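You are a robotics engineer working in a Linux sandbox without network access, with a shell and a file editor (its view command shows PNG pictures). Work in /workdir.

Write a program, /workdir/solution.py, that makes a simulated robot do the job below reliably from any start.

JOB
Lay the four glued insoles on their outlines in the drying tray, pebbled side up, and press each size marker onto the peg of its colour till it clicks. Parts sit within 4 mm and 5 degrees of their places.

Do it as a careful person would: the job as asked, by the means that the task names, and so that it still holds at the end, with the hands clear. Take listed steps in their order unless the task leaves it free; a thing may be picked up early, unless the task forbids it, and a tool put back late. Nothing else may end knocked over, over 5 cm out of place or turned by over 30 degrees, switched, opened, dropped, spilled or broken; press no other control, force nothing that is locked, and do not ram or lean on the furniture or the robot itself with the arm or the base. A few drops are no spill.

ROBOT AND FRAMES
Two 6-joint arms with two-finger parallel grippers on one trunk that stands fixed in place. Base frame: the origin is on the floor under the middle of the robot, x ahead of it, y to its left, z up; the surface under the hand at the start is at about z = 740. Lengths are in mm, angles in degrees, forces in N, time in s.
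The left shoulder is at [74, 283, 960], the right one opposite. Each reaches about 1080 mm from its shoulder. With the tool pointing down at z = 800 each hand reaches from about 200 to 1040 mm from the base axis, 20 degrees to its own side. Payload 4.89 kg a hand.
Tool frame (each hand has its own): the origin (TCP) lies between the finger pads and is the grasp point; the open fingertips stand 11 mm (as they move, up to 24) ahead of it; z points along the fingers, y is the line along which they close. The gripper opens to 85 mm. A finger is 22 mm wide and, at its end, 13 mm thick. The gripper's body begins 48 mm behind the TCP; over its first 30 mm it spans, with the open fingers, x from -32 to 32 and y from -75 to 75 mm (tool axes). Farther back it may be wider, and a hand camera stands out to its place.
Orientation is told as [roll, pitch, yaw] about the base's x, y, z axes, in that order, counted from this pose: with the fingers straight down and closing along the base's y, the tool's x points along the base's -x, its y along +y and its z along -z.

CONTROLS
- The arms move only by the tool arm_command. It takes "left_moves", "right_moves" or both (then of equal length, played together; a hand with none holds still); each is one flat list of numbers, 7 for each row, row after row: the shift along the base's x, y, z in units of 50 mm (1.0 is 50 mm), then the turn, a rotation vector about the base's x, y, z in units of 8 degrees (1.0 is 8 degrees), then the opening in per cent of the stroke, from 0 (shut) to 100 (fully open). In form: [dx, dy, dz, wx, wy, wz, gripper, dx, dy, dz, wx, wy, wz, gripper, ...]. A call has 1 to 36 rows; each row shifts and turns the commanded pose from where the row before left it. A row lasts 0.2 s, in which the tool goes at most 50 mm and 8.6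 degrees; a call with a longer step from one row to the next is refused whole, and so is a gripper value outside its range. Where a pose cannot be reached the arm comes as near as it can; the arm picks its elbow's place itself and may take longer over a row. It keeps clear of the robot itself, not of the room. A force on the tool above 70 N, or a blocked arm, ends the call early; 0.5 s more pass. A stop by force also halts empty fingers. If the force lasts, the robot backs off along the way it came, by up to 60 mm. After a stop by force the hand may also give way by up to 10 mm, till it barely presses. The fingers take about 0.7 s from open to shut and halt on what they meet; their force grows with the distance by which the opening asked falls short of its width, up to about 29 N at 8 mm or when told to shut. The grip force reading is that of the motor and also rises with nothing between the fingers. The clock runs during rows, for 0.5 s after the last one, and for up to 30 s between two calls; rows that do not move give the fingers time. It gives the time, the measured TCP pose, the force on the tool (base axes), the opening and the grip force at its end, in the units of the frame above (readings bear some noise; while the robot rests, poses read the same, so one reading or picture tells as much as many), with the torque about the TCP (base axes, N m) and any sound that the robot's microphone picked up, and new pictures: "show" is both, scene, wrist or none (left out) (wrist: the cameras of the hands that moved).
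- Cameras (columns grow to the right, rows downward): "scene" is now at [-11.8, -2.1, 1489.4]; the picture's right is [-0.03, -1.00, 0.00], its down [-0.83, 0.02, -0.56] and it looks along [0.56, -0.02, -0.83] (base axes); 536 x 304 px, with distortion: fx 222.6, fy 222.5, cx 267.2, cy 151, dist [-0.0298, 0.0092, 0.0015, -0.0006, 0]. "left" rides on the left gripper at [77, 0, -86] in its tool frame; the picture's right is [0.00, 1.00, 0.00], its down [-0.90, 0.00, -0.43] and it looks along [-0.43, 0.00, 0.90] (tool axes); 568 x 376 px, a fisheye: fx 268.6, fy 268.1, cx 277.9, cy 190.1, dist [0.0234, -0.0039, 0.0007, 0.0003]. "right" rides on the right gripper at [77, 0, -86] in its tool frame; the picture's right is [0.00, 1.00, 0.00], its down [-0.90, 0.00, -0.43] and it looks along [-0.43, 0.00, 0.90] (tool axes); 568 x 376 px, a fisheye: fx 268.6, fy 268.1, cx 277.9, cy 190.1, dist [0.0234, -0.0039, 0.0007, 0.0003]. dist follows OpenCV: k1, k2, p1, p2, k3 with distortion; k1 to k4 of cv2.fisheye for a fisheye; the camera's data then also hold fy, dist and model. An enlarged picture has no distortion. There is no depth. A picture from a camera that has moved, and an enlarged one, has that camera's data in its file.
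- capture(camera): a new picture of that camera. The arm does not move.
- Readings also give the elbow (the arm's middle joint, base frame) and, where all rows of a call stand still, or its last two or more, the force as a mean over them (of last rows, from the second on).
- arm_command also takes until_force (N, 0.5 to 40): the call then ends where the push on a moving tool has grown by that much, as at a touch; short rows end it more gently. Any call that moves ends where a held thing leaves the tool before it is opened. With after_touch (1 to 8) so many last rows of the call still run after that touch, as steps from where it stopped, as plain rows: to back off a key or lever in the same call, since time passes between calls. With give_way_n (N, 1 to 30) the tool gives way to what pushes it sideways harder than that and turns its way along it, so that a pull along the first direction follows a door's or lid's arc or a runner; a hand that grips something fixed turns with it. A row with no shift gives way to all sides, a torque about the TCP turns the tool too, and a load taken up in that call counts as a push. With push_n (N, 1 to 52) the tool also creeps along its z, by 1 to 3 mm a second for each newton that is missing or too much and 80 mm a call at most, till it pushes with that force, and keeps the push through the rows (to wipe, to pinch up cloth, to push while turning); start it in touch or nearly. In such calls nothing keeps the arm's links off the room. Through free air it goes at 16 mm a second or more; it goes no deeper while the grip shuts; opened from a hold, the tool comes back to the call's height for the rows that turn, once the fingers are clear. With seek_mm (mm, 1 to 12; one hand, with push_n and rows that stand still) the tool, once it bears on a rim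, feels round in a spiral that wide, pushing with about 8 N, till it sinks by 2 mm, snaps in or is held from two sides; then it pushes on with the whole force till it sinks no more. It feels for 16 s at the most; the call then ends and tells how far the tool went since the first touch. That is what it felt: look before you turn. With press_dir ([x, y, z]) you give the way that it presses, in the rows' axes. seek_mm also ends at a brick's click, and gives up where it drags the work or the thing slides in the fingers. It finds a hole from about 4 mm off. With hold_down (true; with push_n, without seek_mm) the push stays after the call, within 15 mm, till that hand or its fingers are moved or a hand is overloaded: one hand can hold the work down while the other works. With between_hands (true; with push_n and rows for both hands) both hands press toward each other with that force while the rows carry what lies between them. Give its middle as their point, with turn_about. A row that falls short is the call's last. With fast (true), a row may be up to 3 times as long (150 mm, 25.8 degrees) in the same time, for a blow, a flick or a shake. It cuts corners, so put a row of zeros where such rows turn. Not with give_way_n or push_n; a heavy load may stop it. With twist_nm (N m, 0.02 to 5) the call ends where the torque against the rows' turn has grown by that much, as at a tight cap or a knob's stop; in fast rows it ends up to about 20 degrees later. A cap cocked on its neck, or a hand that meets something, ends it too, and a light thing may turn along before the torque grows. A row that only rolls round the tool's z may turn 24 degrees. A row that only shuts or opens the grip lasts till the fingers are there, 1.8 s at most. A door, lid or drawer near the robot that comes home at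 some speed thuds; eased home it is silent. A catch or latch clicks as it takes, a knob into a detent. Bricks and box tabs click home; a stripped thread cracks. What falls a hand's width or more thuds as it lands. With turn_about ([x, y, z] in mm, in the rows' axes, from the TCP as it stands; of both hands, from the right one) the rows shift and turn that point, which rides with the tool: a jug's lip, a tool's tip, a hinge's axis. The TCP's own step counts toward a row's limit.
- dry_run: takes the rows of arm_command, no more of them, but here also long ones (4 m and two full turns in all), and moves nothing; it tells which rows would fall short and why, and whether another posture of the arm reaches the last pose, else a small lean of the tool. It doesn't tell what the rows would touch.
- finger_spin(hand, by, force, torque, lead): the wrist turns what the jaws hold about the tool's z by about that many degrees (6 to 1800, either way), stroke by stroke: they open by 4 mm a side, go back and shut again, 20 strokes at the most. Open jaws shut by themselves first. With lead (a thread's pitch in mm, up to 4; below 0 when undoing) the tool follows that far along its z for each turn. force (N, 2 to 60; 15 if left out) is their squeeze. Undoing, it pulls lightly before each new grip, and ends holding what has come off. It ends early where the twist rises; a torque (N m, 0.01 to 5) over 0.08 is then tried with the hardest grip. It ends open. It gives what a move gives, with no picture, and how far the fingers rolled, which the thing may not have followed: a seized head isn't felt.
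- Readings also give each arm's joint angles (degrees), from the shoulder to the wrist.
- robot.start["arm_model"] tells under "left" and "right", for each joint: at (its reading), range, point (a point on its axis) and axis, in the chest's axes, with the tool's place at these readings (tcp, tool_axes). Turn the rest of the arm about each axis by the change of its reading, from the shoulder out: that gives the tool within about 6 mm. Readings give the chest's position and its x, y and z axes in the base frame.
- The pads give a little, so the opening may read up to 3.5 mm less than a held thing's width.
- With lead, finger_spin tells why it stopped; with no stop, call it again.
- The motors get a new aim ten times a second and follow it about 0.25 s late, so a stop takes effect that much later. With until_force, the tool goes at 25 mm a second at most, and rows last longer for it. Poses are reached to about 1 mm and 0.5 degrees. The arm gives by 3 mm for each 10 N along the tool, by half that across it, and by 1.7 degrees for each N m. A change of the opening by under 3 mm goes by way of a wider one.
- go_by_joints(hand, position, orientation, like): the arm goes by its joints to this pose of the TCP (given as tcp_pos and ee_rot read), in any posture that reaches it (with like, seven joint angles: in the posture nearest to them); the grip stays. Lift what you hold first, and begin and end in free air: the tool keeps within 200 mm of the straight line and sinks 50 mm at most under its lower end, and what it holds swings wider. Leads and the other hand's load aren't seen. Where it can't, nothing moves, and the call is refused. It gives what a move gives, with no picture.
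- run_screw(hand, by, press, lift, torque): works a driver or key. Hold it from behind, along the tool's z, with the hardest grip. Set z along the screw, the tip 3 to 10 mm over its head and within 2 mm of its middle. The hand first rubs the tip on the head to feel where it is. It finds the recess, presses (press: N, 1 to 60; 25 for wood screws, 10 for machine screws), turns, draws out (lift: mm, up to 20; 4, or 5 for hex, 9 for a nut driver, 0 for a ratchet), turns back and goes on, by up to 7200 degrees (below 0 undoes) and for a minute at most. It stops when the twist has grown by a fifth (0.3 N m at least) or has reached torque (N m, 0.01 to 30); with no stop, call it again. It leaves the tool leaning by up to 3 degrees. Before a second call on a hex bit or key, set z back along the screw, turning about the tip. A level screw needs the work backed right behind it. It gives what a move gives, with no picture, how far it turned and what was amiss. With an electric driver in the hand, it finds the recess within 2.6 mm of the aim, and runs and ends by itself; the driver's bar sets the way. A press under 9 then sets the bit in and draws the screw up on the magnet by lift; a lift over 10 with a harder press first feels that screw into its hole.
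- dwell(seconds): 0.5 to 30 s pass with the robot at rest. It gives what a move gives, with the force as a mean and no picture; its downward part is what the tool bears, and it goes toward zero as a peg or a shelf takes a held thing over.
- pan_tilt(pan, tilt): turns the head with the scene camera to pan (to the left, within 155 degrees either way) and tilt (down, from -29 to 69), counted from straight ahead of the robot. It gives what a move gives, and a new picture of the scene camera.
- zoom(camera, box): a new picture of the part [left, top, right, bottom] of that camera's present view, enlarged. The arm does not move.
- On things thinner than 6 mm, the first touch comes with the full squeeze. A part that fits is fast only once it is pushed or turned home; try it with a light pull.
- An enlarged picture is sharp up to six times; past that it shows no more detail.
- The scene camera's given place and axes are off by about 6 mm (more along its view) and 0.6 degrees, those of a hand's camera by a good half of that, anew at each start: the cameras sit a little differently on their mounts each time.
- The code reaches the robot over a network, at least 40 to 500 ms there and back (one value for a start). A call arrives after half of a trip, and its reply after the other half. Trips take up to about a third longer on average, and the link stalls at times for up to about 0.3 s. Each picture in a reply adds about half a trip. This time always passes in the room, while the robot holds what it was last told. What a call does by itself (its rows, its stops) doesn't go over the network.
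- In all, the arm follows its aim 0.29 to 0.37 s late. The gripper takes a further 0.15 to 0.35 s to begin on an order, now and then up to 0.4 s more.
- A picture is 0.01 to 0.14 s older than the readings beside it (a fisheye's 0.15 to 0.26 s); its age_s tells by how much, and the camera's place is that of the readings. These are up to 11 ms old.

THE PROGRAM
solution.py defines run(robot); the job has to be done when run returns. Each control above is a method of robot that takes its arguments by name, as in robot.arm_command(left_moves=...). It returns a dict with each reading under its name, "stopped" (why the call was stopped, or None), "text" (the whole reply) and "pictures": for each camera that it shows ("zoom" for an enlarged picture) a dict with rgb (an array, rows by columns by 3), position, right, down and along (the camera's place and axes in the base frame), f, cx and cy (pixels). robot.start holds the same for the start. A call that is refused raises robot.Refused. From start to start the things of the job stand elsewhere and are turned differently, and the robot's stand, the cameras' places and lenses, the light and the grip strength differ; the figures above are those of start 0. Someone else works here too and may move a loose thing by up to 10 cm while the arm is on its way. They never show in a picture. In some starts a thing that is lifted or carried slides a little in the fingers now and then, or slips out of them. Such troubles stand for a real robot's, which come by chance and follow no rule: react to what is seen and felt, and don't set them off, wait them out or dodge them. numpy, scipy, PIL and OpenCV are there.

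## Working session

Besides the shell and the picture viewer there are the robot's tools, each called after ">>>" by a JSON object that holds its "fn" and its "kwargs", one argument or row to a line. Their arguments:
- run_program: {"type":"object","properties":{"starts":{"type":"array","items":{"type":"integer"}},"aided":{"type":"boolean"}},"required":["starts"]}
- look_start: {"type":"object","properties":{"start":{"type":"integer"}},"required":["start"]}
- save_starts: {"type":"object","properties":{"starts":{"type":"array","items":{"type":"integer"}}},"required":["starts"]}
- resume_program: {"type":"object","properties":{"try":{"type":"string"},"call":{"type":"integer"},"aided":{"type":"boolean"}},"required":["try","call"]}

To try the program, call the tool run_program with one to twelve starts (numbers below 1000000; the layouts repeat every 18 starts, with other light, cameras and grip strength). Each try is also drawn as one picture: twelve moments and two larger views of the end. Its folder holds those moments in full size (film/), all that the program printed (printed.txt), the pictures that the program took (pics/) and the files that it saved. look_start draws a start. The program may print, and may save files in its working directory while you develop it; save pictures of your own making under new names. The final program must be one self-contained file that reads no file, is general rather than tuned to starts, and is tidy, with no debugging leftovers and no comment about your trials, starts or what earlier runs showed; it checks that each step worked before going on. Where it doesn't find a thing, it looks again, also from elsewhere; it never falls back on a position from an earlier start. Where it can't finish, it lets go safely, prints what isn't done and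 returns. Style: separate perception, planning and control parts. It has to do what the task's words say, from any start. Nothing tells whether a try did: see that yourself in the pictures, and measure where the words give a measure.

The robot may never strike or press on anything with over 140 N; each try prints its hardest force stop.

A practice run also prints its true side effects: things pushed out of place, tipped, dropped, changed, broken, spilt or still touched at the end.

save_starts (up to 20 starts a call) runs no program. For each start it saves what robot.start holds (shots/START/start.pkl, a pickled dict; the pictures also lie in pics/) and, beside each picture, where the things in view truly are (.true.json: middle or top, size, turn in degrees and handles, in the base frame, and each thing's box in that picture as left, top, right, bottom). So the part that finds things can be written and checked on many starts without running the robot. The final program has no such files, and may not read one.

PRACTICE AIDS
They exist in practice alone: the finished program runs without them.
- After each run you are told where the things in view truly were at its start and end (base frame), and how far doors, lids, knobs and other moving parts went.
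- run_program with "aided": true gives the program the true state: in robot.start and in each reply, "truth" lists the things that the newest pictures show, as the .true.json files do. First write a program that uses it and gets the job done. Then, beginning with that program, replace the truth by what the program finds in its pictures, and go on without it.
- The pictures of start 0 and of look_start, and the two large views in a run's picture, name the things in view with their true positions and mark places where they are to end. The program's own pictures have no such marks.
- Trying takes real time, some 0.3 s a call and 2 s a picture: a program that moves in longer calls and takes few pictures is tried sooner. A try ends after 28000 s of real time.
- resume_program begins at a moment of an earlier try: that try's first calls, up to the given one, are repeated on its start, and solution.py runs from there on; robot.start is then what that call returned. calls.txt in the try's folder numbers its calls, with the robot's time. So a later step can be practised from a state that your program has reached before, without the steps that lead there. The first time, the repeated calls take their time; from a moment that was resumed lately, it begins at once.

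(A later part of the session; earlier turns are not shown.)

```bash
cd /workdir/dev; ls; wc -l p0_head.py p1_perception.py p2_planning.py p3_control.py hooks.py; cat p0_head.py; cat build.sh; cat ed.py
```

```text
K.npy
a1.py
a2.py
a3.py
a4.py
a5.py
a6.py
a7.py
bak1
base.py
build.sh
cal0.pkl
cam.py
dots.pkl
e1.py
e2.py
e3.py
ed.py
exp.py
fix0.pkl
hooks.py
lv.py
mosaic.png
outl.pkl
p0_head.py
p1_perception.py
p2_planning.py
p3_control.py
sol.py
t_head.py
t_letter.py
t_mark.py
t_mask.py
t_perc.py
t_stack.py
  250 p0_head.py
  557 p1_perception.py
  329 p2_planning.py
  600 p3_control.py
   74 hooks.py
 1810 total
"""Lay four glued insoles on their outlines in the drying tray, then click the size markers onto their pegs.

The order is the leaflet's: small insoles, large insoles, markers. Lengths are in mm, angles in degrees,
and poses are 4x4 frames in the robot's base axes.
"""
import heapq
from dataclasses import dataclass, field, replace
from functools import lru_cache
from itertools import chain, count, islice, product

import cv2
import numpy as np
from scipy import ndimage
from scipy.interpolate import CubicSpline
from scipy.optimize import least_squares
from scipy.spatial.transform import Rotation


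class Setback(Exception):
    """A step did not work; the hand has to get clear, and the step may be tried again."""


# ======================================================================================================
# Geometry
# ======================================================================================================

X, Y, Z = np.eye(3)
inverse = np.linalg.inv
norm = np.linalg.norm


def unit(vector):
    return vector / norm(vector, axis=-1, keepdims=True)


def wrapped(degrees):
    return (degrees + 180) % 360 - 180


def frame(position=(0, 0, 0), turn=(0, 0, 0)):
    """A pose from a position and a rotation vector."""
    pose = np.eye(4)
    pose[:3, :3] = Rotation.from_rotvec(np.radians(turn)).as_matrix()
    pose[:3, 3] = position
    return pose


def frame_of_axes(position, x, y, z):
    pose = frame(position)
    pose[:3, :3] = Rotation.from_matrix(np.column_stack([x, y, z])).as_matrix()
    return pose


def origin(pose):
    return pose[:3, 3]


def shifted(pose, offset):
    return frame(offset) @ pose


def at_height(pose, z):
    return shifted(pose, (z - pose[2, 3]) * Z)


def mapped(pose, points):
    return np.asarray(points, float) @ pose[:3, :3].T + origin(pose)


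def lifted(points, z=0.0):
    """Points of a plane as points in space."""
    points = np.asarray(points, float)
    return np.concatenate([points, np.zeros(points.shape[:-1] + (1,)) + np.asarray(z)[..., None]], -1)


def heading(pose):
    return np.degrees(np.arctan2(pose[1, 0], pose[0, 0]))


def tilt(pose):
    return np.degrees(np.arccos(np.clip(pose[2, 2], -1, 1)))


def turn_between(start, end):
    return Rotation.from_matrix(end[:3, :3] @ start[:3, :3].T).as_rotvec(degrees=True)


def blended(start, end, share):
    """The pose a share of the way from one pose to another."""
    turned = frame(turn=share * turn_between(start, end)) @ start
    return shifted(turned, origin(start) + share * (origin(end) - origin(start)) - origin(turned))


def is_near(first, second, distance, angle):
    return norm(origin(first) - origin(second)) <= distance and norm(turn_between(first, second)) <= angle


def rectangle(half_x, half_y, centre=(0, 0)):
    return np.array([[-1, -1], [1, -1], [1, 1], [-1, 1]]) * (half_x, half_y) + np.asarray(centre, float)


def circle(radius, centre=(0, 0), corners=48):
    angles = np.linspace(0, 2 * np.pi, corners, endpoint=False)
    return radius * np.column_stack([np.cos(angles), np.sin(angles)]) + centre


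def grid(*axes):
    return np.stack(np.meshgrid(*axes, indexing="ij"), -1)


def box_surface(low, high, step):
    """Points on the faces of a box."""
    points = grid(*[np.linspace(a, b, int(np.ceil(abs(b - a) / step)) + 1) for a, b in zip(low, high)])
    return points[(np.isclose(points, low) | np.isclose(points, high)).any(-1)]


def fill(canvas, cells, value):
    """Paint a polygon given in the canvas's own (row, column) indices."""
    cv2.fillPoly(canvas, [np.round(cells[:, ::-1] * 16).astype(np.int32)], value, shift=4)


# ======================================================================================================
# Shapes of the parts and of the hand
# ======================================================================================================

NOMINAL_TABLE_Z = 740.0

# Insole frame: the middle of its underside, y toward the toe. The knots outline the large left one.
INSOLE_KNOTS = [
    (2.6, -120.1), (12.2, -116.7), (20.1, -109.6), (24.9, -100.4), (27.7, -90.1), (27.9, -71.4),
    (26.2, -50.7), (24.0, -30.0), (24.7, -9.4), (28.7, 11.1), (36.0, 30.6), (40.8, 50.6),
    (41.1, 71.2), (38.5, 89.7), (34.6, 99.6), (29.7, 108.8), (21.8, 115.8), (12.5, 119.9),
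    (2.4, 119.6), (-7.0, 115.8), (-15.7, 110.0), (-22.9, 102.1), (-28.9, 93.2), (-35.2, 79.9),
    (-40.4, 60.0), (-41.4, 39.4), (-40.0, 18.9), (-37.0, -1.6), (-34.5, -22.4), (-32.6, -43.2),
    (-31.5, -64.0), (-30.2, -84.8), (-28.0, -96.8), (-23.7, -106.5), (-16.9, -114.6), (-7.7, -119.4)]
INSOLE_PINS = [(-27.6, 103.6), (37.6, 103.6), (-45.9, 38.5), (42.9, 38.5), (-27.1, -110.0), (24.9, -110.0)]
INSOLE_EDGE_HEIGHT = 7.2
INSOLE_HEIGHT = 9.0

# Tray frame: the middle of its floor, x from the yellow pair to the red pair, y toward the toes.
TRAY_HALF = (205.0, 145.0)
TRAY_FLOOR = 6.0
TRAY_RIM_TOP = 11.0
TRAY_RAIL_TOP = 7.0
TRAY_RAILS = (-78.0, 52.0)
TRAY_PIN_TOP = 21.0
TRAY_DOT_PITCH = 12.0
PEGS = {"yellow": (-104.1, -125.0), "red": (95.5, -125.0)}
PEG_DISC_RADIUS = 15.0
PEG_SEAT = 6.0
PEG_TOP = 20.0

# Board frame: the middle of its upper face. It looks the same from both ends, so its rails and dowels
# are listed for both.
BOARD_HALF = (205.0, 145.0)
BOARD_THICKNESS = 8.0
BOARD_RAILS = (-75.0, -55.0, 55.0, 75.0)
BOARD_DOWELS = list(product((-103.0, 103.0), (-125.0, 125.0)))
BOARD_RAIL_TOP = 12.0

# Marker frame: its middle, z toward the numbered end.
MARKER_RADIUS = 12.0
MARKER_HALF_HEIGHT = 11.0
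MARKER_RIMS = np.vstack([lifted(circle(radius), z) for radius, z in ((12, -11), (12, 9.8), (10.9, 11))])


@dataclass(frozen=True)
class Insole:
    name: str
    colour: str
    scale: float
    mirror: int
    place: tuple

    @lru_cache
    def contour(self, corners=144):
        """Points round the edge and their outward normals."""
        knots = np.array(INSOLE_KNOTS + INSOLE_KNOTS[:1])
        spline = CubicSpline(np.linspace(0, 1, len(knots)), knots, bc_type="periodic")
        steps = np.arange(corners) / corners
        flip = np.array([self.mirror, 1])
        return spline(steps) * self.scale * flip, unit(spline(steps, 1)[:, ::-1] * (1, -1)) * flip

    def outline(self, margin=0.0):
        points, normals = self.contour()
        return points + margin * normals

    def pins(self):
        return np.array(INSOLE_PINS) * self.scale * (self.mirror, 1) + self.place

    def seat(self, tray):
        """Its pose when it lies on the rails over its outline."""
        return tray @ frame((*self.place, TRAY_RAIL_TOP))

    def body(self):
        return np.vstack([lifted(self.outline(), z) for z in (0, INSOLE_HEIGHT)])


INSOLES = (
    Insole("small right insole", "yellow", 0.868, -1, (-58.8, -3.0)),
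    Insole("small left insole", "yellow", 0.868, 1, (-149.2, -3.0)),
    Insole("large left insole", "red", 1.0, 1, (44.9, 13.0)),
    Insole("large right insole", "red", 1.0, -1, (146.1, 13.0)))


@dataclass(frozen=True)
class Marker:
    name: str
    colour: str

    def seat(self, tray):
        """Its pose when it is clicked on to its peg."""
        return tray @ frame((*PEGS[self.colour], PEG_SEAT + MARKER_HALF_HEIGHT))

    def body(self):
        return MARKER_RIMS


MARKERS = (Marker("yellow marker", "yellow"), Marker("red marker", "red"))


STROKE = 85.0
FINGER_HALF_WIDTH = 11.0
FINGER_THICKNESS = 13.0
FINGERS_DOWN = frame(turn=180 * Y)
HAND_BODY = np.vstack([
    box_surface((-20, -75, -48), (20, 75, -14), 10),
    box_surface((-40, -75, -150), (40, 75, -48), 15),
    box_surface((50, -35, -120), (105, 35, -68), 15),
    box_surface((-65, -65, -300), (65, 65, -150), 25)])


def tip_reach(opening):
    """How far the fingertips stand ahead of the TCP."""
    return float(np.interp(opening, (0, 24, 40, 52, 62, 72, 85), (23.9, 24.0, 22.5, 20.6, 18.5, 15.5, 10.9)))


def finger_points(opening, step=3.0):
    tip = tip_reach(opening)
    points = box_surface((-FINGER_HALF_WIDTH, opening / 2, tip - 38),
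                         (FINGER_HALF_WIDTH, opening / 2 + FINGER_THICKNESS, tip), step)
    return [points, points * (1, -1, 1)]


def gripper_blocks(opening):
    """Convex pieces that cover what a hand camera sees of its own gripper."""
    knuckle = box_surface((-13, opening / 2 - 2, -50), (13, opening / 2 + 30, tip_reach(opening) - 39), 10)
    link = box_surface((-16, 34, -70), (16, 72, -36), 10)
    palm = box_surface((-30, -45, -75), (30, 45, -63), 10)
    return finger_points(opening, 8) + [part * (1, side, 1) for part in (knuckle, link) for side in (1, -1)] + [palm]
#!/bin/bash
cd /workdir/dev
python3 - "$@" <<'P'
import sys
parts=[open(f).read().strip('\n') for f in ('p0_head.py','p1_perception.py','p2_planning.py','p3_control.py')]
src='\n\n\n'.join(parts)+'\n'
open('sol.py','w').write(src)
open('../solution.py','w').write(src+''.join('\n\n'+open(f).read() for f in sys.argv[1:]))
P
python3 -m pyflakes sol.py 2>/dev/null; python3 -c "import sol"
def sub(f, a, b):
    s = open(f).read(); assert s.count(a) == 1, (f, a, s.count(a)); open(f, 'w').write(s.replace(a, b))
def between(f, a, b, new):
    s = open(f).read(); assert s.count(a) == 1, (f, a, s.count(a)); i = s.index(a); j = s.index(b, i) if b else len(s); open(f, 'w').write(s[:i] + new + s[j:])
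P0, P1, P2, P3, H = 'p0_head.py', 'p1_perception.py', 'p2_planning.py', 'p3_control.py', 'hooks.py'
```

```bash
cd /workdir/dev; sed -n 1,520p p1_perception.py
```

```text
# ======================================================================================================
# Perception
# ======================================================================================================

# Surface colours as log(red / green) and log(blue / green), counted from the grey of the tray's floor.
COLOURS = {"grey": (0.0, 0.0), "blue": (-0.20, 0.13), "green": (-0.16, -0.11), "wood": (0.18, -0.25),
           "yellow": (0.18, -0.80), "red": (0.80, -0.12)}
LABEL = {name: index for index, name in enumerate(COLOURS)}
UNSEEN = len(COLOURS)
NEUTRAL_CAST, COOL_CAST, WARM_CAST = np.array([(0.03, -0.08), (-0.05, 0.03), (0.11, -0.19)])


@dataclass
class CameraFix:
    """What has been learnt of a camera: how it sits on its mount, and its colour cast."""
    mount: np.ndarray = field(default_factory=frame)
    cast: np.ndarray = field(default_factory=NEUTRAL_CAST.copy)
    calibrated: bool = False


class View:
    """A picture with its camera's geometry."""

    def __init__(self, picture, fix):
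        self.picture = picture
        self.rgb = np.asarray(picture["rgb"], np.float32)
        self.cast = fix.cast
        self.stated = frame_of_axes(picture["position"], picture["right"], picture["down"], picture["along"])
        self.pose = self.stated @ fix.mount
        self.clear = np.ones(self.rgb.shape[:2], np.uint8)
        if picture.get("model") == "fisheye":
            rows, columns = np.indices(self.clear.shape)
            self.clear[np.hypot(columns - picture["cx"], rows - picture["cy"]) > 1.1 * picture["f"]] = 0

    def project(self, points, camera=None):
        """The pixels (column, row) at which points appear."""
        camera = self.pose if camera is None else camera
        local = (np.asarray(points, float) - origin(camera)) @ camera[:3, :3]
        picture, model = self.picture, self.picture.get("model")
        if model == "fisheye":
            k = picture["dist"]
            off_axis = np.hypot(local[..., 0], local[..., 1]) + 1e-9
            angle = np.arctan2(off_axis, local[..., 2])
            spread = angle * np.polyval([k[3], k[2], k[1], k[0], 1], angle ** 2) / off_axis
            x, y = local[..., 0] * spread, local[..., 1] * spread
        else:
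            depth = np.maximum(local[..., 2], 1.0)
            x, y = local[..., 0] / depth, local[..., 1] / depth
            if model == "radial":
                k1, k2, p1, p2, k3 = picture["dist"]
                r2 = x * x + y * y
                spread = np.polyval([k3, k2, k1, 1], r2)
                x, y = (x * spread + 2 * p1 * x * y + p2 * (r2 + 2 * x * x),
                        y * spread + p1 * (r2 + 2 * y * y) + 2 * p2 * x * y)
        return np.stack([picture["f"] * x + picture["cx"], picture.get("fy", picture["f"]) * y + picture["cy"]], -1)

    def pixel_size(self, point):
        return norm(point - origin(self.pose), axis=-1) / self.picture["f"]

    def hide(self, points):
        """Leave out of all later searches whatever a convex body covers."""
        hull = cv2.convexHull(np.clip(self.project(points), -5000, 5000).astype(np.float32))[:, 0]
        fill(self.clear, hull[:, ::-1], 0)

    def sample(self, points):
        """The colours at a two-dimensional array of points, and which of them are in sight."""
        pixels = np.clip(self.project(points), -1e4, 1e4).astype(np.float32)
        rgb = cv2.remap(self.rgb, pixels, None, cv2.INTER_LINEAR, borderMode=cv2.BORDER_REPLICATE)
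        return rgb, cv2.remap(self.clear, pixels, None, cv2.INTER_NEAREST) > 0

    def chroma(self, rgb):
        logs = np.log(rgb + 8)
        return logs[..., [0, 2]] - logs[..., [1]] - self.cast

    def classify(self, rgb, seen=True):
        chroma = self.chroma(rgb)
        labels = np.argmin([np.square(chroma - colour).sum(-1) for colour in COLOURS.values()], axis=0)
        return np.where(seen & (rgb.max(-1) > 30), labels, UNSEEN)

    def labels(self, points):
        return self.classify(*self.sample(points))

    def box_round(self, points):
        """The part of this view, as [left, top, right, bottom], that holds the points."""
        pixels = self.project(points).reshape(-1, 2)
        size = np.array(self.clear.shape[::-1])
        low = np.clip(pixels.min(0), 0, size - 40)
        return [int(value) for value in (*low, *np.clip(pixels.max(0), low + 40, size))]


def lightness(rgb):
    return np.log(rgb.mean(-1) + 8)


def refined(guess, misfit, slack, noise):
    """The pose near a guess with the least misfit; slack tells how far each of its six values may stray."""
    def pose_of(values):
        return guess @ frame(values[:3] * slack[:3], values[3:] * slack[3:])

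    def residuals(values):
        errors = misfit(pose_of(values)) / noise
        return np.concatenate([np.sign(errors) * np.sqrt(4 * np.log1p(errors ** 2 / 4)), values])

    slack = np.asarray(slack, float)
    return pose_of(least_squares(residuals, np.full(6, 1e-3), method="lm", x_scale=1.0, max_nfev=200, ftol=1e-5).x)


# ---- Flat colour patterns ----------------------------------------------------------------------------

@dataclass
class Pattern:
    """Regions as (polygons, the colours expected in them), later ones on top, and colours that may hide them."""
    regions: list
    covers: tuple = ()

    def radius(self):
        return max(norm(polygon, axis=1).max() for polygons, _ in self.regions for polygon in polygons)

    def votes(self, labels):
        return [np.float32([(name not in self.covers) * (1 if name in expected else -1) for name in COLOURS] + [0])[labels]
                for _, expected in self.regions]

    def masks(self, yaw, cell, half):
        canvas = np.full((2 * half + 1,) * 2, -1, np.int16)
        for index, (polygons, _) in enumerate(self.regions):
            for polygon in polygons:
                fill(canvas, mapped(frame(turn=yaw * Z), lifted(polygon))[:, :2] / cell + half, index)
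        return [np.float32(canvas == index) for index in range(len(self.regions))]


def all_but(*names):
    return [name for name in COLOURS if name not in names]


TRAY_PATTERN = Pattern(
    [([rectangle(TRAY_HALF[0] + 16, TRAY_HALF[1] + 16)], all_but("grey")), ([rectangle(*TRAY_HALF)], ["grey"])]
    + [([circle(PEG_DISC_RADIUS, peg)] + [each.outline(1) + each.place for each in INSOLES if each.colour == colour],
        [colour]) for colour, peg in PEGS.items()], covers=("blue",))
BOARD_PATTERN = Pattern([([rectangle(BOARD_HALF[0] + 20, BOARD_HALF[1] + 20)], all_but("wood")),
                         ([rectangle(*BOARD_HALF)], ["wood"])], covers=("blue",))


@dataclass
class Match:
    pose: np.ndarray
    agreement: float
    in_sight: float


def level_grid(centre, span, border, cell):
    """The cells within span (x, y) to either side of a centre, and their points with a border of more cells."""
    steps = np.ceil(np.broadcast_to(span, 2) / cell).astype(int)
    return steps, lifted(grid(*[np.arange(-n - border, n + border + 1) * cell for n in steps])) + centre


def best_peaks(scores, yaws, apart):
    """The peaks (yaw, row, column) of a stack of scores, the highest first, each at a place of its own."""
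    while True:
        turn, row, column = np.unravel_index(np.argmax(scores), scores.shape)
        yield yaws[turn], row, column
        alike = np.abs(wrapped(yaws - yaws[turn])) < 15
        scores[alike, max(row - apart, 0):row + apart + 1, max(column - apart, 0):column + apart + 1] = -np.inf


def match_pattern(view, pattern, centre, span, yaws, cell):
    """The best level pose for a pattern within span of a centre."""
    half = int(pattern.radius() / cell) + 1
    steps, points = level_grid(centre, span, half, cell)
    votes = pattern.votes(view.labels(points))
    scores = np.array([sum(cv2.matchTemplate(vote, mask, cv2.TM_CCORR)
                           for vote, mask in zip(votes, pattern.masks(yaw, cell, half))) for yaw in yaws])
    turn, row, column = np.unravel_index(np.argmax(scores), scores.shape)
    covered = sum(pattern.masks(yaws[turn], cell, half)) > 0
    seen = votes[0][row:row + 2 * half + 1, column:column + 2 * half + 1][covered] != 0
    pose = frame(centre + lifted(((row, column) - steps) * cell), yaws[turn] * Z)
    return Match(pose, scores.max() / max(seen.sum(), 1), seen.mean())


def match_near(view, pattern, guess):
    """A pattern's pose, where it is known to within a finger's width."""
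    rough = match_pattern(view, pattern, origin(guess), 21, heading(guess) + np.arange(-4, 4.1, 2), 3.0).pose
    return match_pattern(view, pattern, origin(rough), 4.5, heading(rough) + np.arange(-1.5, 1.6, 0.5), 1.5)


def match_round(view, pattern, guess):
    """A pattern's pose, where someone may have pushed it aside."""
    yaws = heading(guess) + np.arange(-48, 49, 4)
    return match_near(view, pattern, match_pattern(view, pattern, origin(guess), 130, yaws, 6.0).pose)


def match_anywhere(view, pattern, centre, span):
    return match_near(view, pattern, match_pattern(view, pattern, centre, span, np.arange(0, 360, 4), 6.0).pose)


# ---- Tray and board ----------------------------------------------------------------------------------

@lru_cache
def tray_dots():
    """The dots of the tray's floor that stand well clear of everything else."""
    dots = grid(np.arange(-16, 17), np.arange(-11, 12)).reshape(-1, 2) * TRAY_DOT_PITCH
    keep_off = [insole.outline(5) + insole.place for insole in INSOLES]
    keep_off += [circle(PEG_DISC_RADIUS + 4, peg) for peg in PEGS.values()]
    keep_off += [circle(8, pin) for insole in INSOLES for pin in insole.pins()]
    keep_off += [rectangle(TRAY_HALF[0], 7, (0, y)) for y in TRAY_RAILS]
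    return np.array([dot for dot in dots
                     if all(cv2.pointPolygonTest(np.float32(area), tuple(dot), False) < 0 for area in keep_off)])


def spot_dots(view, tray):
    """Pair the floor's dots with the dark spots seen next to where they should be: (dots, pixels)."""
    corner = -np.array(TRAY_HALF)
    rgb, seen = view.sample(mapped(tray, lifted(grid(*[np.arange(-half, half + 1) for half in TRAY_HALF]))))
    light = lightness(rgb)
    darkness = ndimage.gaussian_filter(light, 3.2) - ndimage.gaussian_filter(light, 1.3)
    smooth = cv2.GaussianBlur(rgb, (0, 0), 1.5)
    on_floor = ndimage.binary_erosion(seen & (norm(view.chroma(smooth), axis=-1) < 0.2), iterations=3)
    dots, spots = [], []
    for dot in tray_dots():
        low = (dot - corner).astype(int) - 5
        window = darkness[low[0]:low[0] + 11, low[1]:low[1] + 11]
        peak = np.array(np.unravel_index(np.argmax(window), window.shape))
        row, column = low + peak
        if peak.min() == 0 or peak.max() == 10 or window.max() < 0.03 or not on_floor[row, column]:
            continue
        d = darkness[row - 1:row + 2, column - 1:column + 2]
        cross = (d[2, 2] + d[0, 0] - d[2, 0] - d[0, 2]) / 4
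        bend = np.array([[d[2, 1] + d[0, 1] - 2 * d[1, 1], cross], [cross, d[1, 2] + d[1, 0] - 2 * d[1, 1]]])
        sharpest, flattest = np.linalg.eigvalsh(bend)
        if flattest < 0.4 * sharpest:
            dots.append(dot)
            spots.append(corner + (row, column) - np.linalg.solve(bend, [d[2, 1] - d[0, 1], d[1, 2] - d[1, 0]]) / 2)
    return lifted(np.reshape(dots, (-1, 2))), view.project(mapped(tray, lifted(np.reshape(spots, (-1, 2)))))


@dataclass
class TraySighting:
    view: View
    dots: np.ndarray
    pixels: np.ndarray

    def misfit(self, tray, camera=None):
        return (self.view.project(mapped(tray, self.dots), camera) - self.pixels).ravel()

    def level_pose(self, guess):
        return refined(guess, self.misfit, (50, 50, 0, 0, 0, 10), 0.3)


def sight_dots(view, rough):
    """Lock on to the floor's dots, from the middle of those in sight outward."""
    pose = rough
    for radius in (80, 160, 500, 500):
        dots, pixels = spot_dots(view, pose)
        if len(dots) < 25:
            return None
        distance = norm(dots - np.median(dots, axis=0), axis=1)
        inner = distance <= max(radius, np.sort(distance)[20])
        pose = refined(pose, TraySighting(view, dots[inner], pixels[inner]).misfit, (5, 5, 4, 0.5, 0.5, 1), 0.4)
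    errors = norm(TraySighting(view, dots, pixels).misfit(pose).reshape(-1, 2), axis=1)
    good = errors < 0.7
    return TraySighting(view, dots[good], pixels[good]) if good.sum() >= max(25, 0.6 * len(dots)) else None


def tray_agreement(view, pose):
    return match_pattern(view, TRAY_PATTERN, origin(pose), 0, [heading(pose)], 2.5).agreement


def confirm_tray(view, pose):
    """The tray's exact pose and its sighting, if it stands where it is expected; else None."""
    sighting = sight_dots(view, pose) if tray_agreement(view, pose) > 0.52 else None
    exact = sighting and sighting.level_pose(pose)
    return (exact, sighting) if sighting and is_near(exact, pose, 3.5, 1) else None


def find_tray(view, last):
    """The tray's exact pose and its sighting, or None. The dots fix it but for whole steps, which the colours tell."""
    for search in (match_near, match_round):
        rough = search(view, TRAY_PATTERN, last)
        starts = [rough.pose @ frame(lifted(step) * TRAY_DOT_PITCH) for step in product((0, 0.5), repeat=2)]
        for start in starts if rough.agreement > 0.5 else []:
            sighting = sight_dots(view, start)
            if sighting:
                locked = sighting.level_pose(start)
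                poses = [locked @ frame(lifted(step) * TRAY_DOT_PITCH) for step in product((-1, 0, 1), repeat=2)]
                scores = np.array([tray_agreement(view, pose) for pose in poses])
                second, best = np.argsort(scores)[-2:]
                if scores[best] > max(scores[second] + 0.05, 0.58):
                    return confirm_tray(view, poses[best])
                break
    return None


def find_board(view, last):
    for search in (match_near, match_round):
        match = search(view, BOARD_PATTERN, last)
        if match.agreement > 0.75 and match.in_sight > 0.35:
            return match.pose
    return None


def floor_cast(view, tray):
    """A camera's colour cast, read off the tray's grey floor."""
    rgb, seen = view.sample(mapped(tray, lifted(tray_dots()))[None])
    chroma = view.chroma(rgb[seen & (rgb.max(-1) > 45)])
    grey = np.zeros(2)
    for radius in (0.28, 0.18):
        near = chroma[norm(chroma - grey, axis=1) < radius]
        grey = np.median(near, axis=0) if len(near) > 15 else grey
    return view.cast + grey


def find_tray_and_board(view, centre, span):
    """Rough poses of both anywhere in a view, which takes on the colour cast of the tray's floor; or None."""
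    for view.cast in (view.cast, COOL_CAST, WARM_CAST):
        tray = match_anywhere(view, TRAY_PATTERN, centre + TRAY_FLOOR * Z, span)
        if tray.agreement > 0.45:
            view.cast = floor_cast(view, tray.pose)
            board = match_anywhere(view, BOARD_PATTERN, centre + BOARD_THICKNESS * Z, span)
            if board.agreement > 0.5:
                return tray.pose, board.pose
    return None


def solve_mount(sightings, tray):
    """How a hand camera sits on its mount, from sightings of the resting tray: (mount, tray, misfit)."""
    def poses(values):
        return frame(values[:3], values[3:6]), tray @ frame(values[6:9], values[9] * Z)

    def residuals(values):
        mount, pose = poses(values)
        return [s.misfit(pose, s.view.stated @ mount) for s in sightings]

    slack = np.array([10, 10, 10, 1, 1, 1, 100, 100, 0.001, 100])
    values = least_squares(lambda v: np.concatenate(residuals(v) + [v / slack]),
                           np.zeros(10), loss="soft_l1", f_scale=0.5).x
    return *poses(values), max(np.median(np.abs(errors)) for errors in residuals(values))


# ---- Insoles -----------------------------------------------------------------------------------------

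@dataclass
class InsoleFit:
    pose: np.ndarray
    support: float


def blueness(view, rgb):
    chroma = view.chroma(rgb)
    return np.clip(chroma[..., 1] - chroma[..., 0], -0.3, 0.36)


def edge_offsets(view, points, normals, reach, on_blue):
    """Where the edge lies along each normal: (offsets, whether it was found, whether it is in sight).

    The edge is where blue ends; or, on blue, where a light rim gives way to the shade on another insole.
    """
    step = 0.25
    offsets = np.arange(-reach - 2, reach + 2 + step / 2, step)
    rgb, seen = view.sample(points[:, None] + normals[:, None] * offsets[:, None])
    blue = ndimage.gaussian_filter1d(blueness(view, rgb), 2, axis=1)
    profile = ndimage.gaussian_filter(lightness(rgb), (1.2, 2), mode=("wrap", "nearest")) if on_blue else blue
    fall, drop = -np.gradient(profile, axis=1)[:, 7:-7], profile[:, :-14] - profile[:, 14:]
    usable = seen[:, :-14] & seen[:, 7:-7] & seen[:, 14:]
    is_edge = (blue[:, :-14] > 0.17) & ((blue[:, 14:] >= 0.2) == on_blue) & (drop > 0.13)
    strength = np.where(usable & is_edge, fall, 0)
    best = np.argmax(strength * np.exp(-0.5 * (offsets[7:-7] / reach) ** 2), axis=1)
    weights = np.maximum(fall, 0) * (np.abs(np.arange(fall.shape[1]) - best[:, None]) <= 4) + 1e-9
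    found = strength[np.arange(len(best)), best] > 0.005
    return weights @ offsets[7:-7] / weights.sum(1), found, usable[:, usable.shape[1] // 2]


def edge_misfit(view, insole, pose, reach):
    """Find the insole's edge near a pose: (how far another pose misses each edge point, the points in sight)."""
    contour, outward = insole.contour()
    normals = lifted(outward) @ pose[:3, :3].T
    side_in_sight = ((mapped(inverse(pose), origin(view.pose))[:2] - contour) * outward).sum(1) > 0
    outer = lifted(contour, np.where(side_in_sight, 0.0, INSOLE_EDGE_HEIGHT))
    rim = lifted(contour, INSOLE_EDGE_HEIGHT)
    outer_offsets, on_outer, in_sight = edge_offsets(view, mapped(pose, outer), normals, reach, False)
    rim_offsets, on_rim, _ = edge_offsets(view, mapped(pose, rim), normals, reach, True)
    found, local = on_outer | on_rim, np.where(on_outer[:, None], outer, rim)
    points = mapped(pose, local)
    pixels = view.project(points + normals * np.where(on_outer, outer_offsets, rim_offsets)[:, None])[found]
    along = view.project(points + np.cross(pose[:3, 2], normals)) - view.project(points)
    across = (unit(along[:, ::-1] * (1, -1)) * (view.pixel_size(points) * np.where(on_outer, 1, 0.6))[:, None])[found]
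    return (lambda other: ((view.project(mapped(other, local[found])) - pixels) * across).sum(1)), in_sight.sum()


def fit_insole(views, insole, guess, slack, reaches=(8, 4, 2.5, 2)):
    """Fit the insole's edge to one or more views. Support is the share of its visible edge that fits."""
    pose = guess
    for reach in reaches:
        misfits, visible = zip(*[edge_misfit(view, insole, pose, reach) for view in views])
        pose = refined(guess, lambda p: np.concatenate([misfit(p) for misfit in misfits]), slack, max(reach / 4, 0.5))
    support = min((np.abs(misfit(pose)) < 0.9).sum() / max(total, 50) for misfit, total in zip(misfits, visible))
    return InsoleFit(pose, min(support, 1.0))


LYING_SLACK = (15, 15, 6, 3, 5, 8)
FLAT_SLACK = (5, 5, 0, 0, 0, 4)
PINCHED_SLACK = (1.5, 3, 0, 0, 0, 2)
SLIPPED_SLACK = (1.5, 8, 4, 8, 1.5, 4)


def lying_insole(views, insole, guess, levels):
    """An insole's pose from views from two sides; one that lies level at a known height is put there."""
    free = fit_insole(views, insole, guess, LYING_SLACK)
    level = min(levels, key=lambda z: abs(z - free.pose[2, 3]))
    if tilt(free.pose) > 4 or abs(level - free.pose[2, 3]) > 2.5:
        return free
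    flat = fit_insole(views, insole, frame((*origin(free.pose)[:2], level), heading(free.pose) * Z), FLAT_SLACK, (3, 2))
    return flat if flat.support > free.support - 0.08 else free


def held_insole(view, insole, expected):
    """The pose of an insole in the fingers, where it may have slid."""
    firm = fit_insole([view], insole, expected, PINCHED_SLACK)
    if firm.support > 0.93 and is_near(firm.pose, expected, 1.5, 1):
        return firm
    slipped = fit_insole([view], insole, expected, SLIPPED_SLACK, (12, 8, 4, 2.5, 2))
    return slipped if slipped.support > firm.support - 0.02 else firm


def insole_candidates(view, insole, centre, span, wanted):
    """Level poses within span of a centre at which the insole's outline best follows the edges in a view."""
    cell, yaws = 3.0, np.arange(0, 360, 4)
    half = int(norm(insole.outline(), axis=1).max() / cell) + 2
    steps, points = level_grid(centre, span, half, cell)
    rgb, seen = view.sample(points)
    blue = np.clip((blueness(view, rgb) - 0.08) / 0.15, 0, 1)
    slopes = [[ndimage.gaussian_filter(image, 0.9, order) for order in ((1, 0), (0, 1))] for image in (blue, lightness(rgb))]
    inward = np.array(slopes[0]) + 2 * np.array(slopes[1]) * ndimage.minimum_filter(blue, 3)
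    inward = np.float32(inward / np.maximum(norm(inward, axis=0), 0.12) * ndimage.minimum_filter(seen, 3))

    def score(yaw):
        contour, outward = [mapped(frame(turn=yaw * Z), lifted(part))[:, :2] for part in insole.contour(288)]
        templates = np.zeros((2, 2 * half + 1, 2 * half + 1), np.float32)
        templates[(slice(None), *np.round(contour / cell + half).astype(int).T)] = -outward.T
        return sum(cv2.matchTemplate(image, template, cv2.TM_CCORR) for image, template in zip(inward, templates))

    peaks = best_peaks(np.array([score(yaw) for yaw in yaws]), yaws, int(12 / cell))
    return [frame(centre + lifted((np.array(index) - steps) * cell), yaw * Z) for yaw, *index in islice(peaks, wanted)]


def find_insole(view, insole, centre, span, table_z):
    """Search an area for one insole by its size and handedness; gives the best fit, or None."""
    fits = [fit_insole([view], insole, shifted(pose, -INSOLE_EDGE_HEIGHT * Z), LYING_SLACK)
            for pose in insole_candidates(view, insole, np.array([*centre[:2], table_z + 29]), span, 4)]
    fits = [fit for fit in fits if -15 < fit.pose[2, 3] - table_z < 55 and tilt(fit.pose) < 25]
    return max(fits, key=lambda fit: fit.support, default=None)


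def is_seated(insole, pose, tray):
    relative = inverse(insole.seat(tray)) @ pose
    highest = mapped(relative, lifted(insole.outline()))[:, 2].max()
    return norm(relative[:2, 3]) < 3 and abs(heading(relative)) < 3 and highest < 4


# ---- Markers -----------------------------------------------------------------------------------------

def marker_spots(view, colour, centre, span):
    """Marker-sized patches of a colour within span of a centre, the likeliest first."""
    cell = 2.0
    points = lifted(grid(*[np.arange(-half - 40, half + 41, cell) for half in np.broadcast_to(span, 2)])) + centre
    patch = np.float32(view.labels(points) == LABEL[colour])
    radius = norm(grid(*[np.arange(-17, 18) * cell] * 2), axis=-1)
    core, ring = [cv2.filter2D(patch, -1, np.float32(mask / mask.sum()))
                  for mask in (radius <= 14, (radius >= 26) & (radius <= 34))]
    score = ndimage.gaussian_filter(core - 1.5 * ring, 1)
    peaks = (score == ndimage.maximum_filter(score, 11)) & (score > 0.3)
    return list(points[peaks][np.argsort(-score[peaks])])


SILHOUETTE_WAYS = circle(1, corners=32)
TUMBLED_SLACK = (40, 40, 40, 60, 60, 0)


class MarkerSighting:
    """A marker's silhouette in an enlarged picture, as its extent in many directions."""

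    def __init__(self, view, colour, near):
        self.view = view
        self.scale = view.pixel_size(near)
        labels = view.classify(cv2.GaussianBlur(view.rgb, (0, 0), 1.2))
        solid = cv2.morphologyEx(np.uint8(labels == LABEL[colour]), cv2.MORPH_CLOSE, self._disc(1.0))
        solid = cv2.morphologyEx(np.uint8(ndimage.binary_fill_holes(solid)), cv2.MORPH_OPEN, self._disc(0.8))
        total, pieces, stats, middles = cv2.connectedComponentsWithStats(solid)
        sized = [i for i in range(1, total) if 300 < stats[i, cv2.CC_STAT_AREA] * self.scale ** 2 < 1500]
        self.found = bool(sized)
        if self.found:
            piece = min(sized, key=lambda i: norm(middles[i] - view.project(near)))
            hull = cv2.convexHull(np.argwhere(pieces == piece)[:, ::-1].astype(np.float32))[:, 0]
            self.extent = (hull @ SILHOUETTE_WAYS.T).max(0)

    def _disc(self, radius):
        return cv2.getStructuringElement(cv2.MORPH_ELLIPSE, (2 * int(radius / self.scale) + 1,) * 2)

    def misfit(self, pose, shape=MARKER_RIMS):
        return ((self.view.project(mapped(pose, shape)) @ SILHOUETTE_WAYS.T).max(0) - self.extent) * self.scale

    def facing(self, pose):
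        """How squarely the camera sees the pose's upper end (above zero) or its lower end (below)."""
        return unit(origin(self.view.pose) - origin(pose)) @ pose[:3, 2]

    def shows_number(self, pose):
        """Whether the end in sight bears widely spread ink, rather than the small round socket."""
        cell = 0.25
        face = grid(*[np.arange(-10, 10.1, cell)] * 2)
        rgb, _ = self.view.sample(mapped(pose, lifted(face, np.sign(self.facing(pose)) * MARKER_HALF_HEIGHT)))
        chroma, radius = self.view.chroma(cv2.GaussianBlur(rgb, (0, 0), 1)), norm(face, axis=-1)
        body = np.median(chroma[(radius > 8) & (radius < 10)], axis=0)
        ink = face[(chroma @ body < 0.5 * body @ body) & (radius < 9)]
        return len(ink) * cell ** 2 > 30 and np.median(norm(ink - np.median(ink, axis=0), axis=1)) > 4


def marker_misfit(sightings, pose):
    return np.concatenate([sighting.misfit(pose) for sighting in sightings])


def fit_marker(sightings, guess, slack):
    """A marker's pose near a guess, and its misfit."""
```

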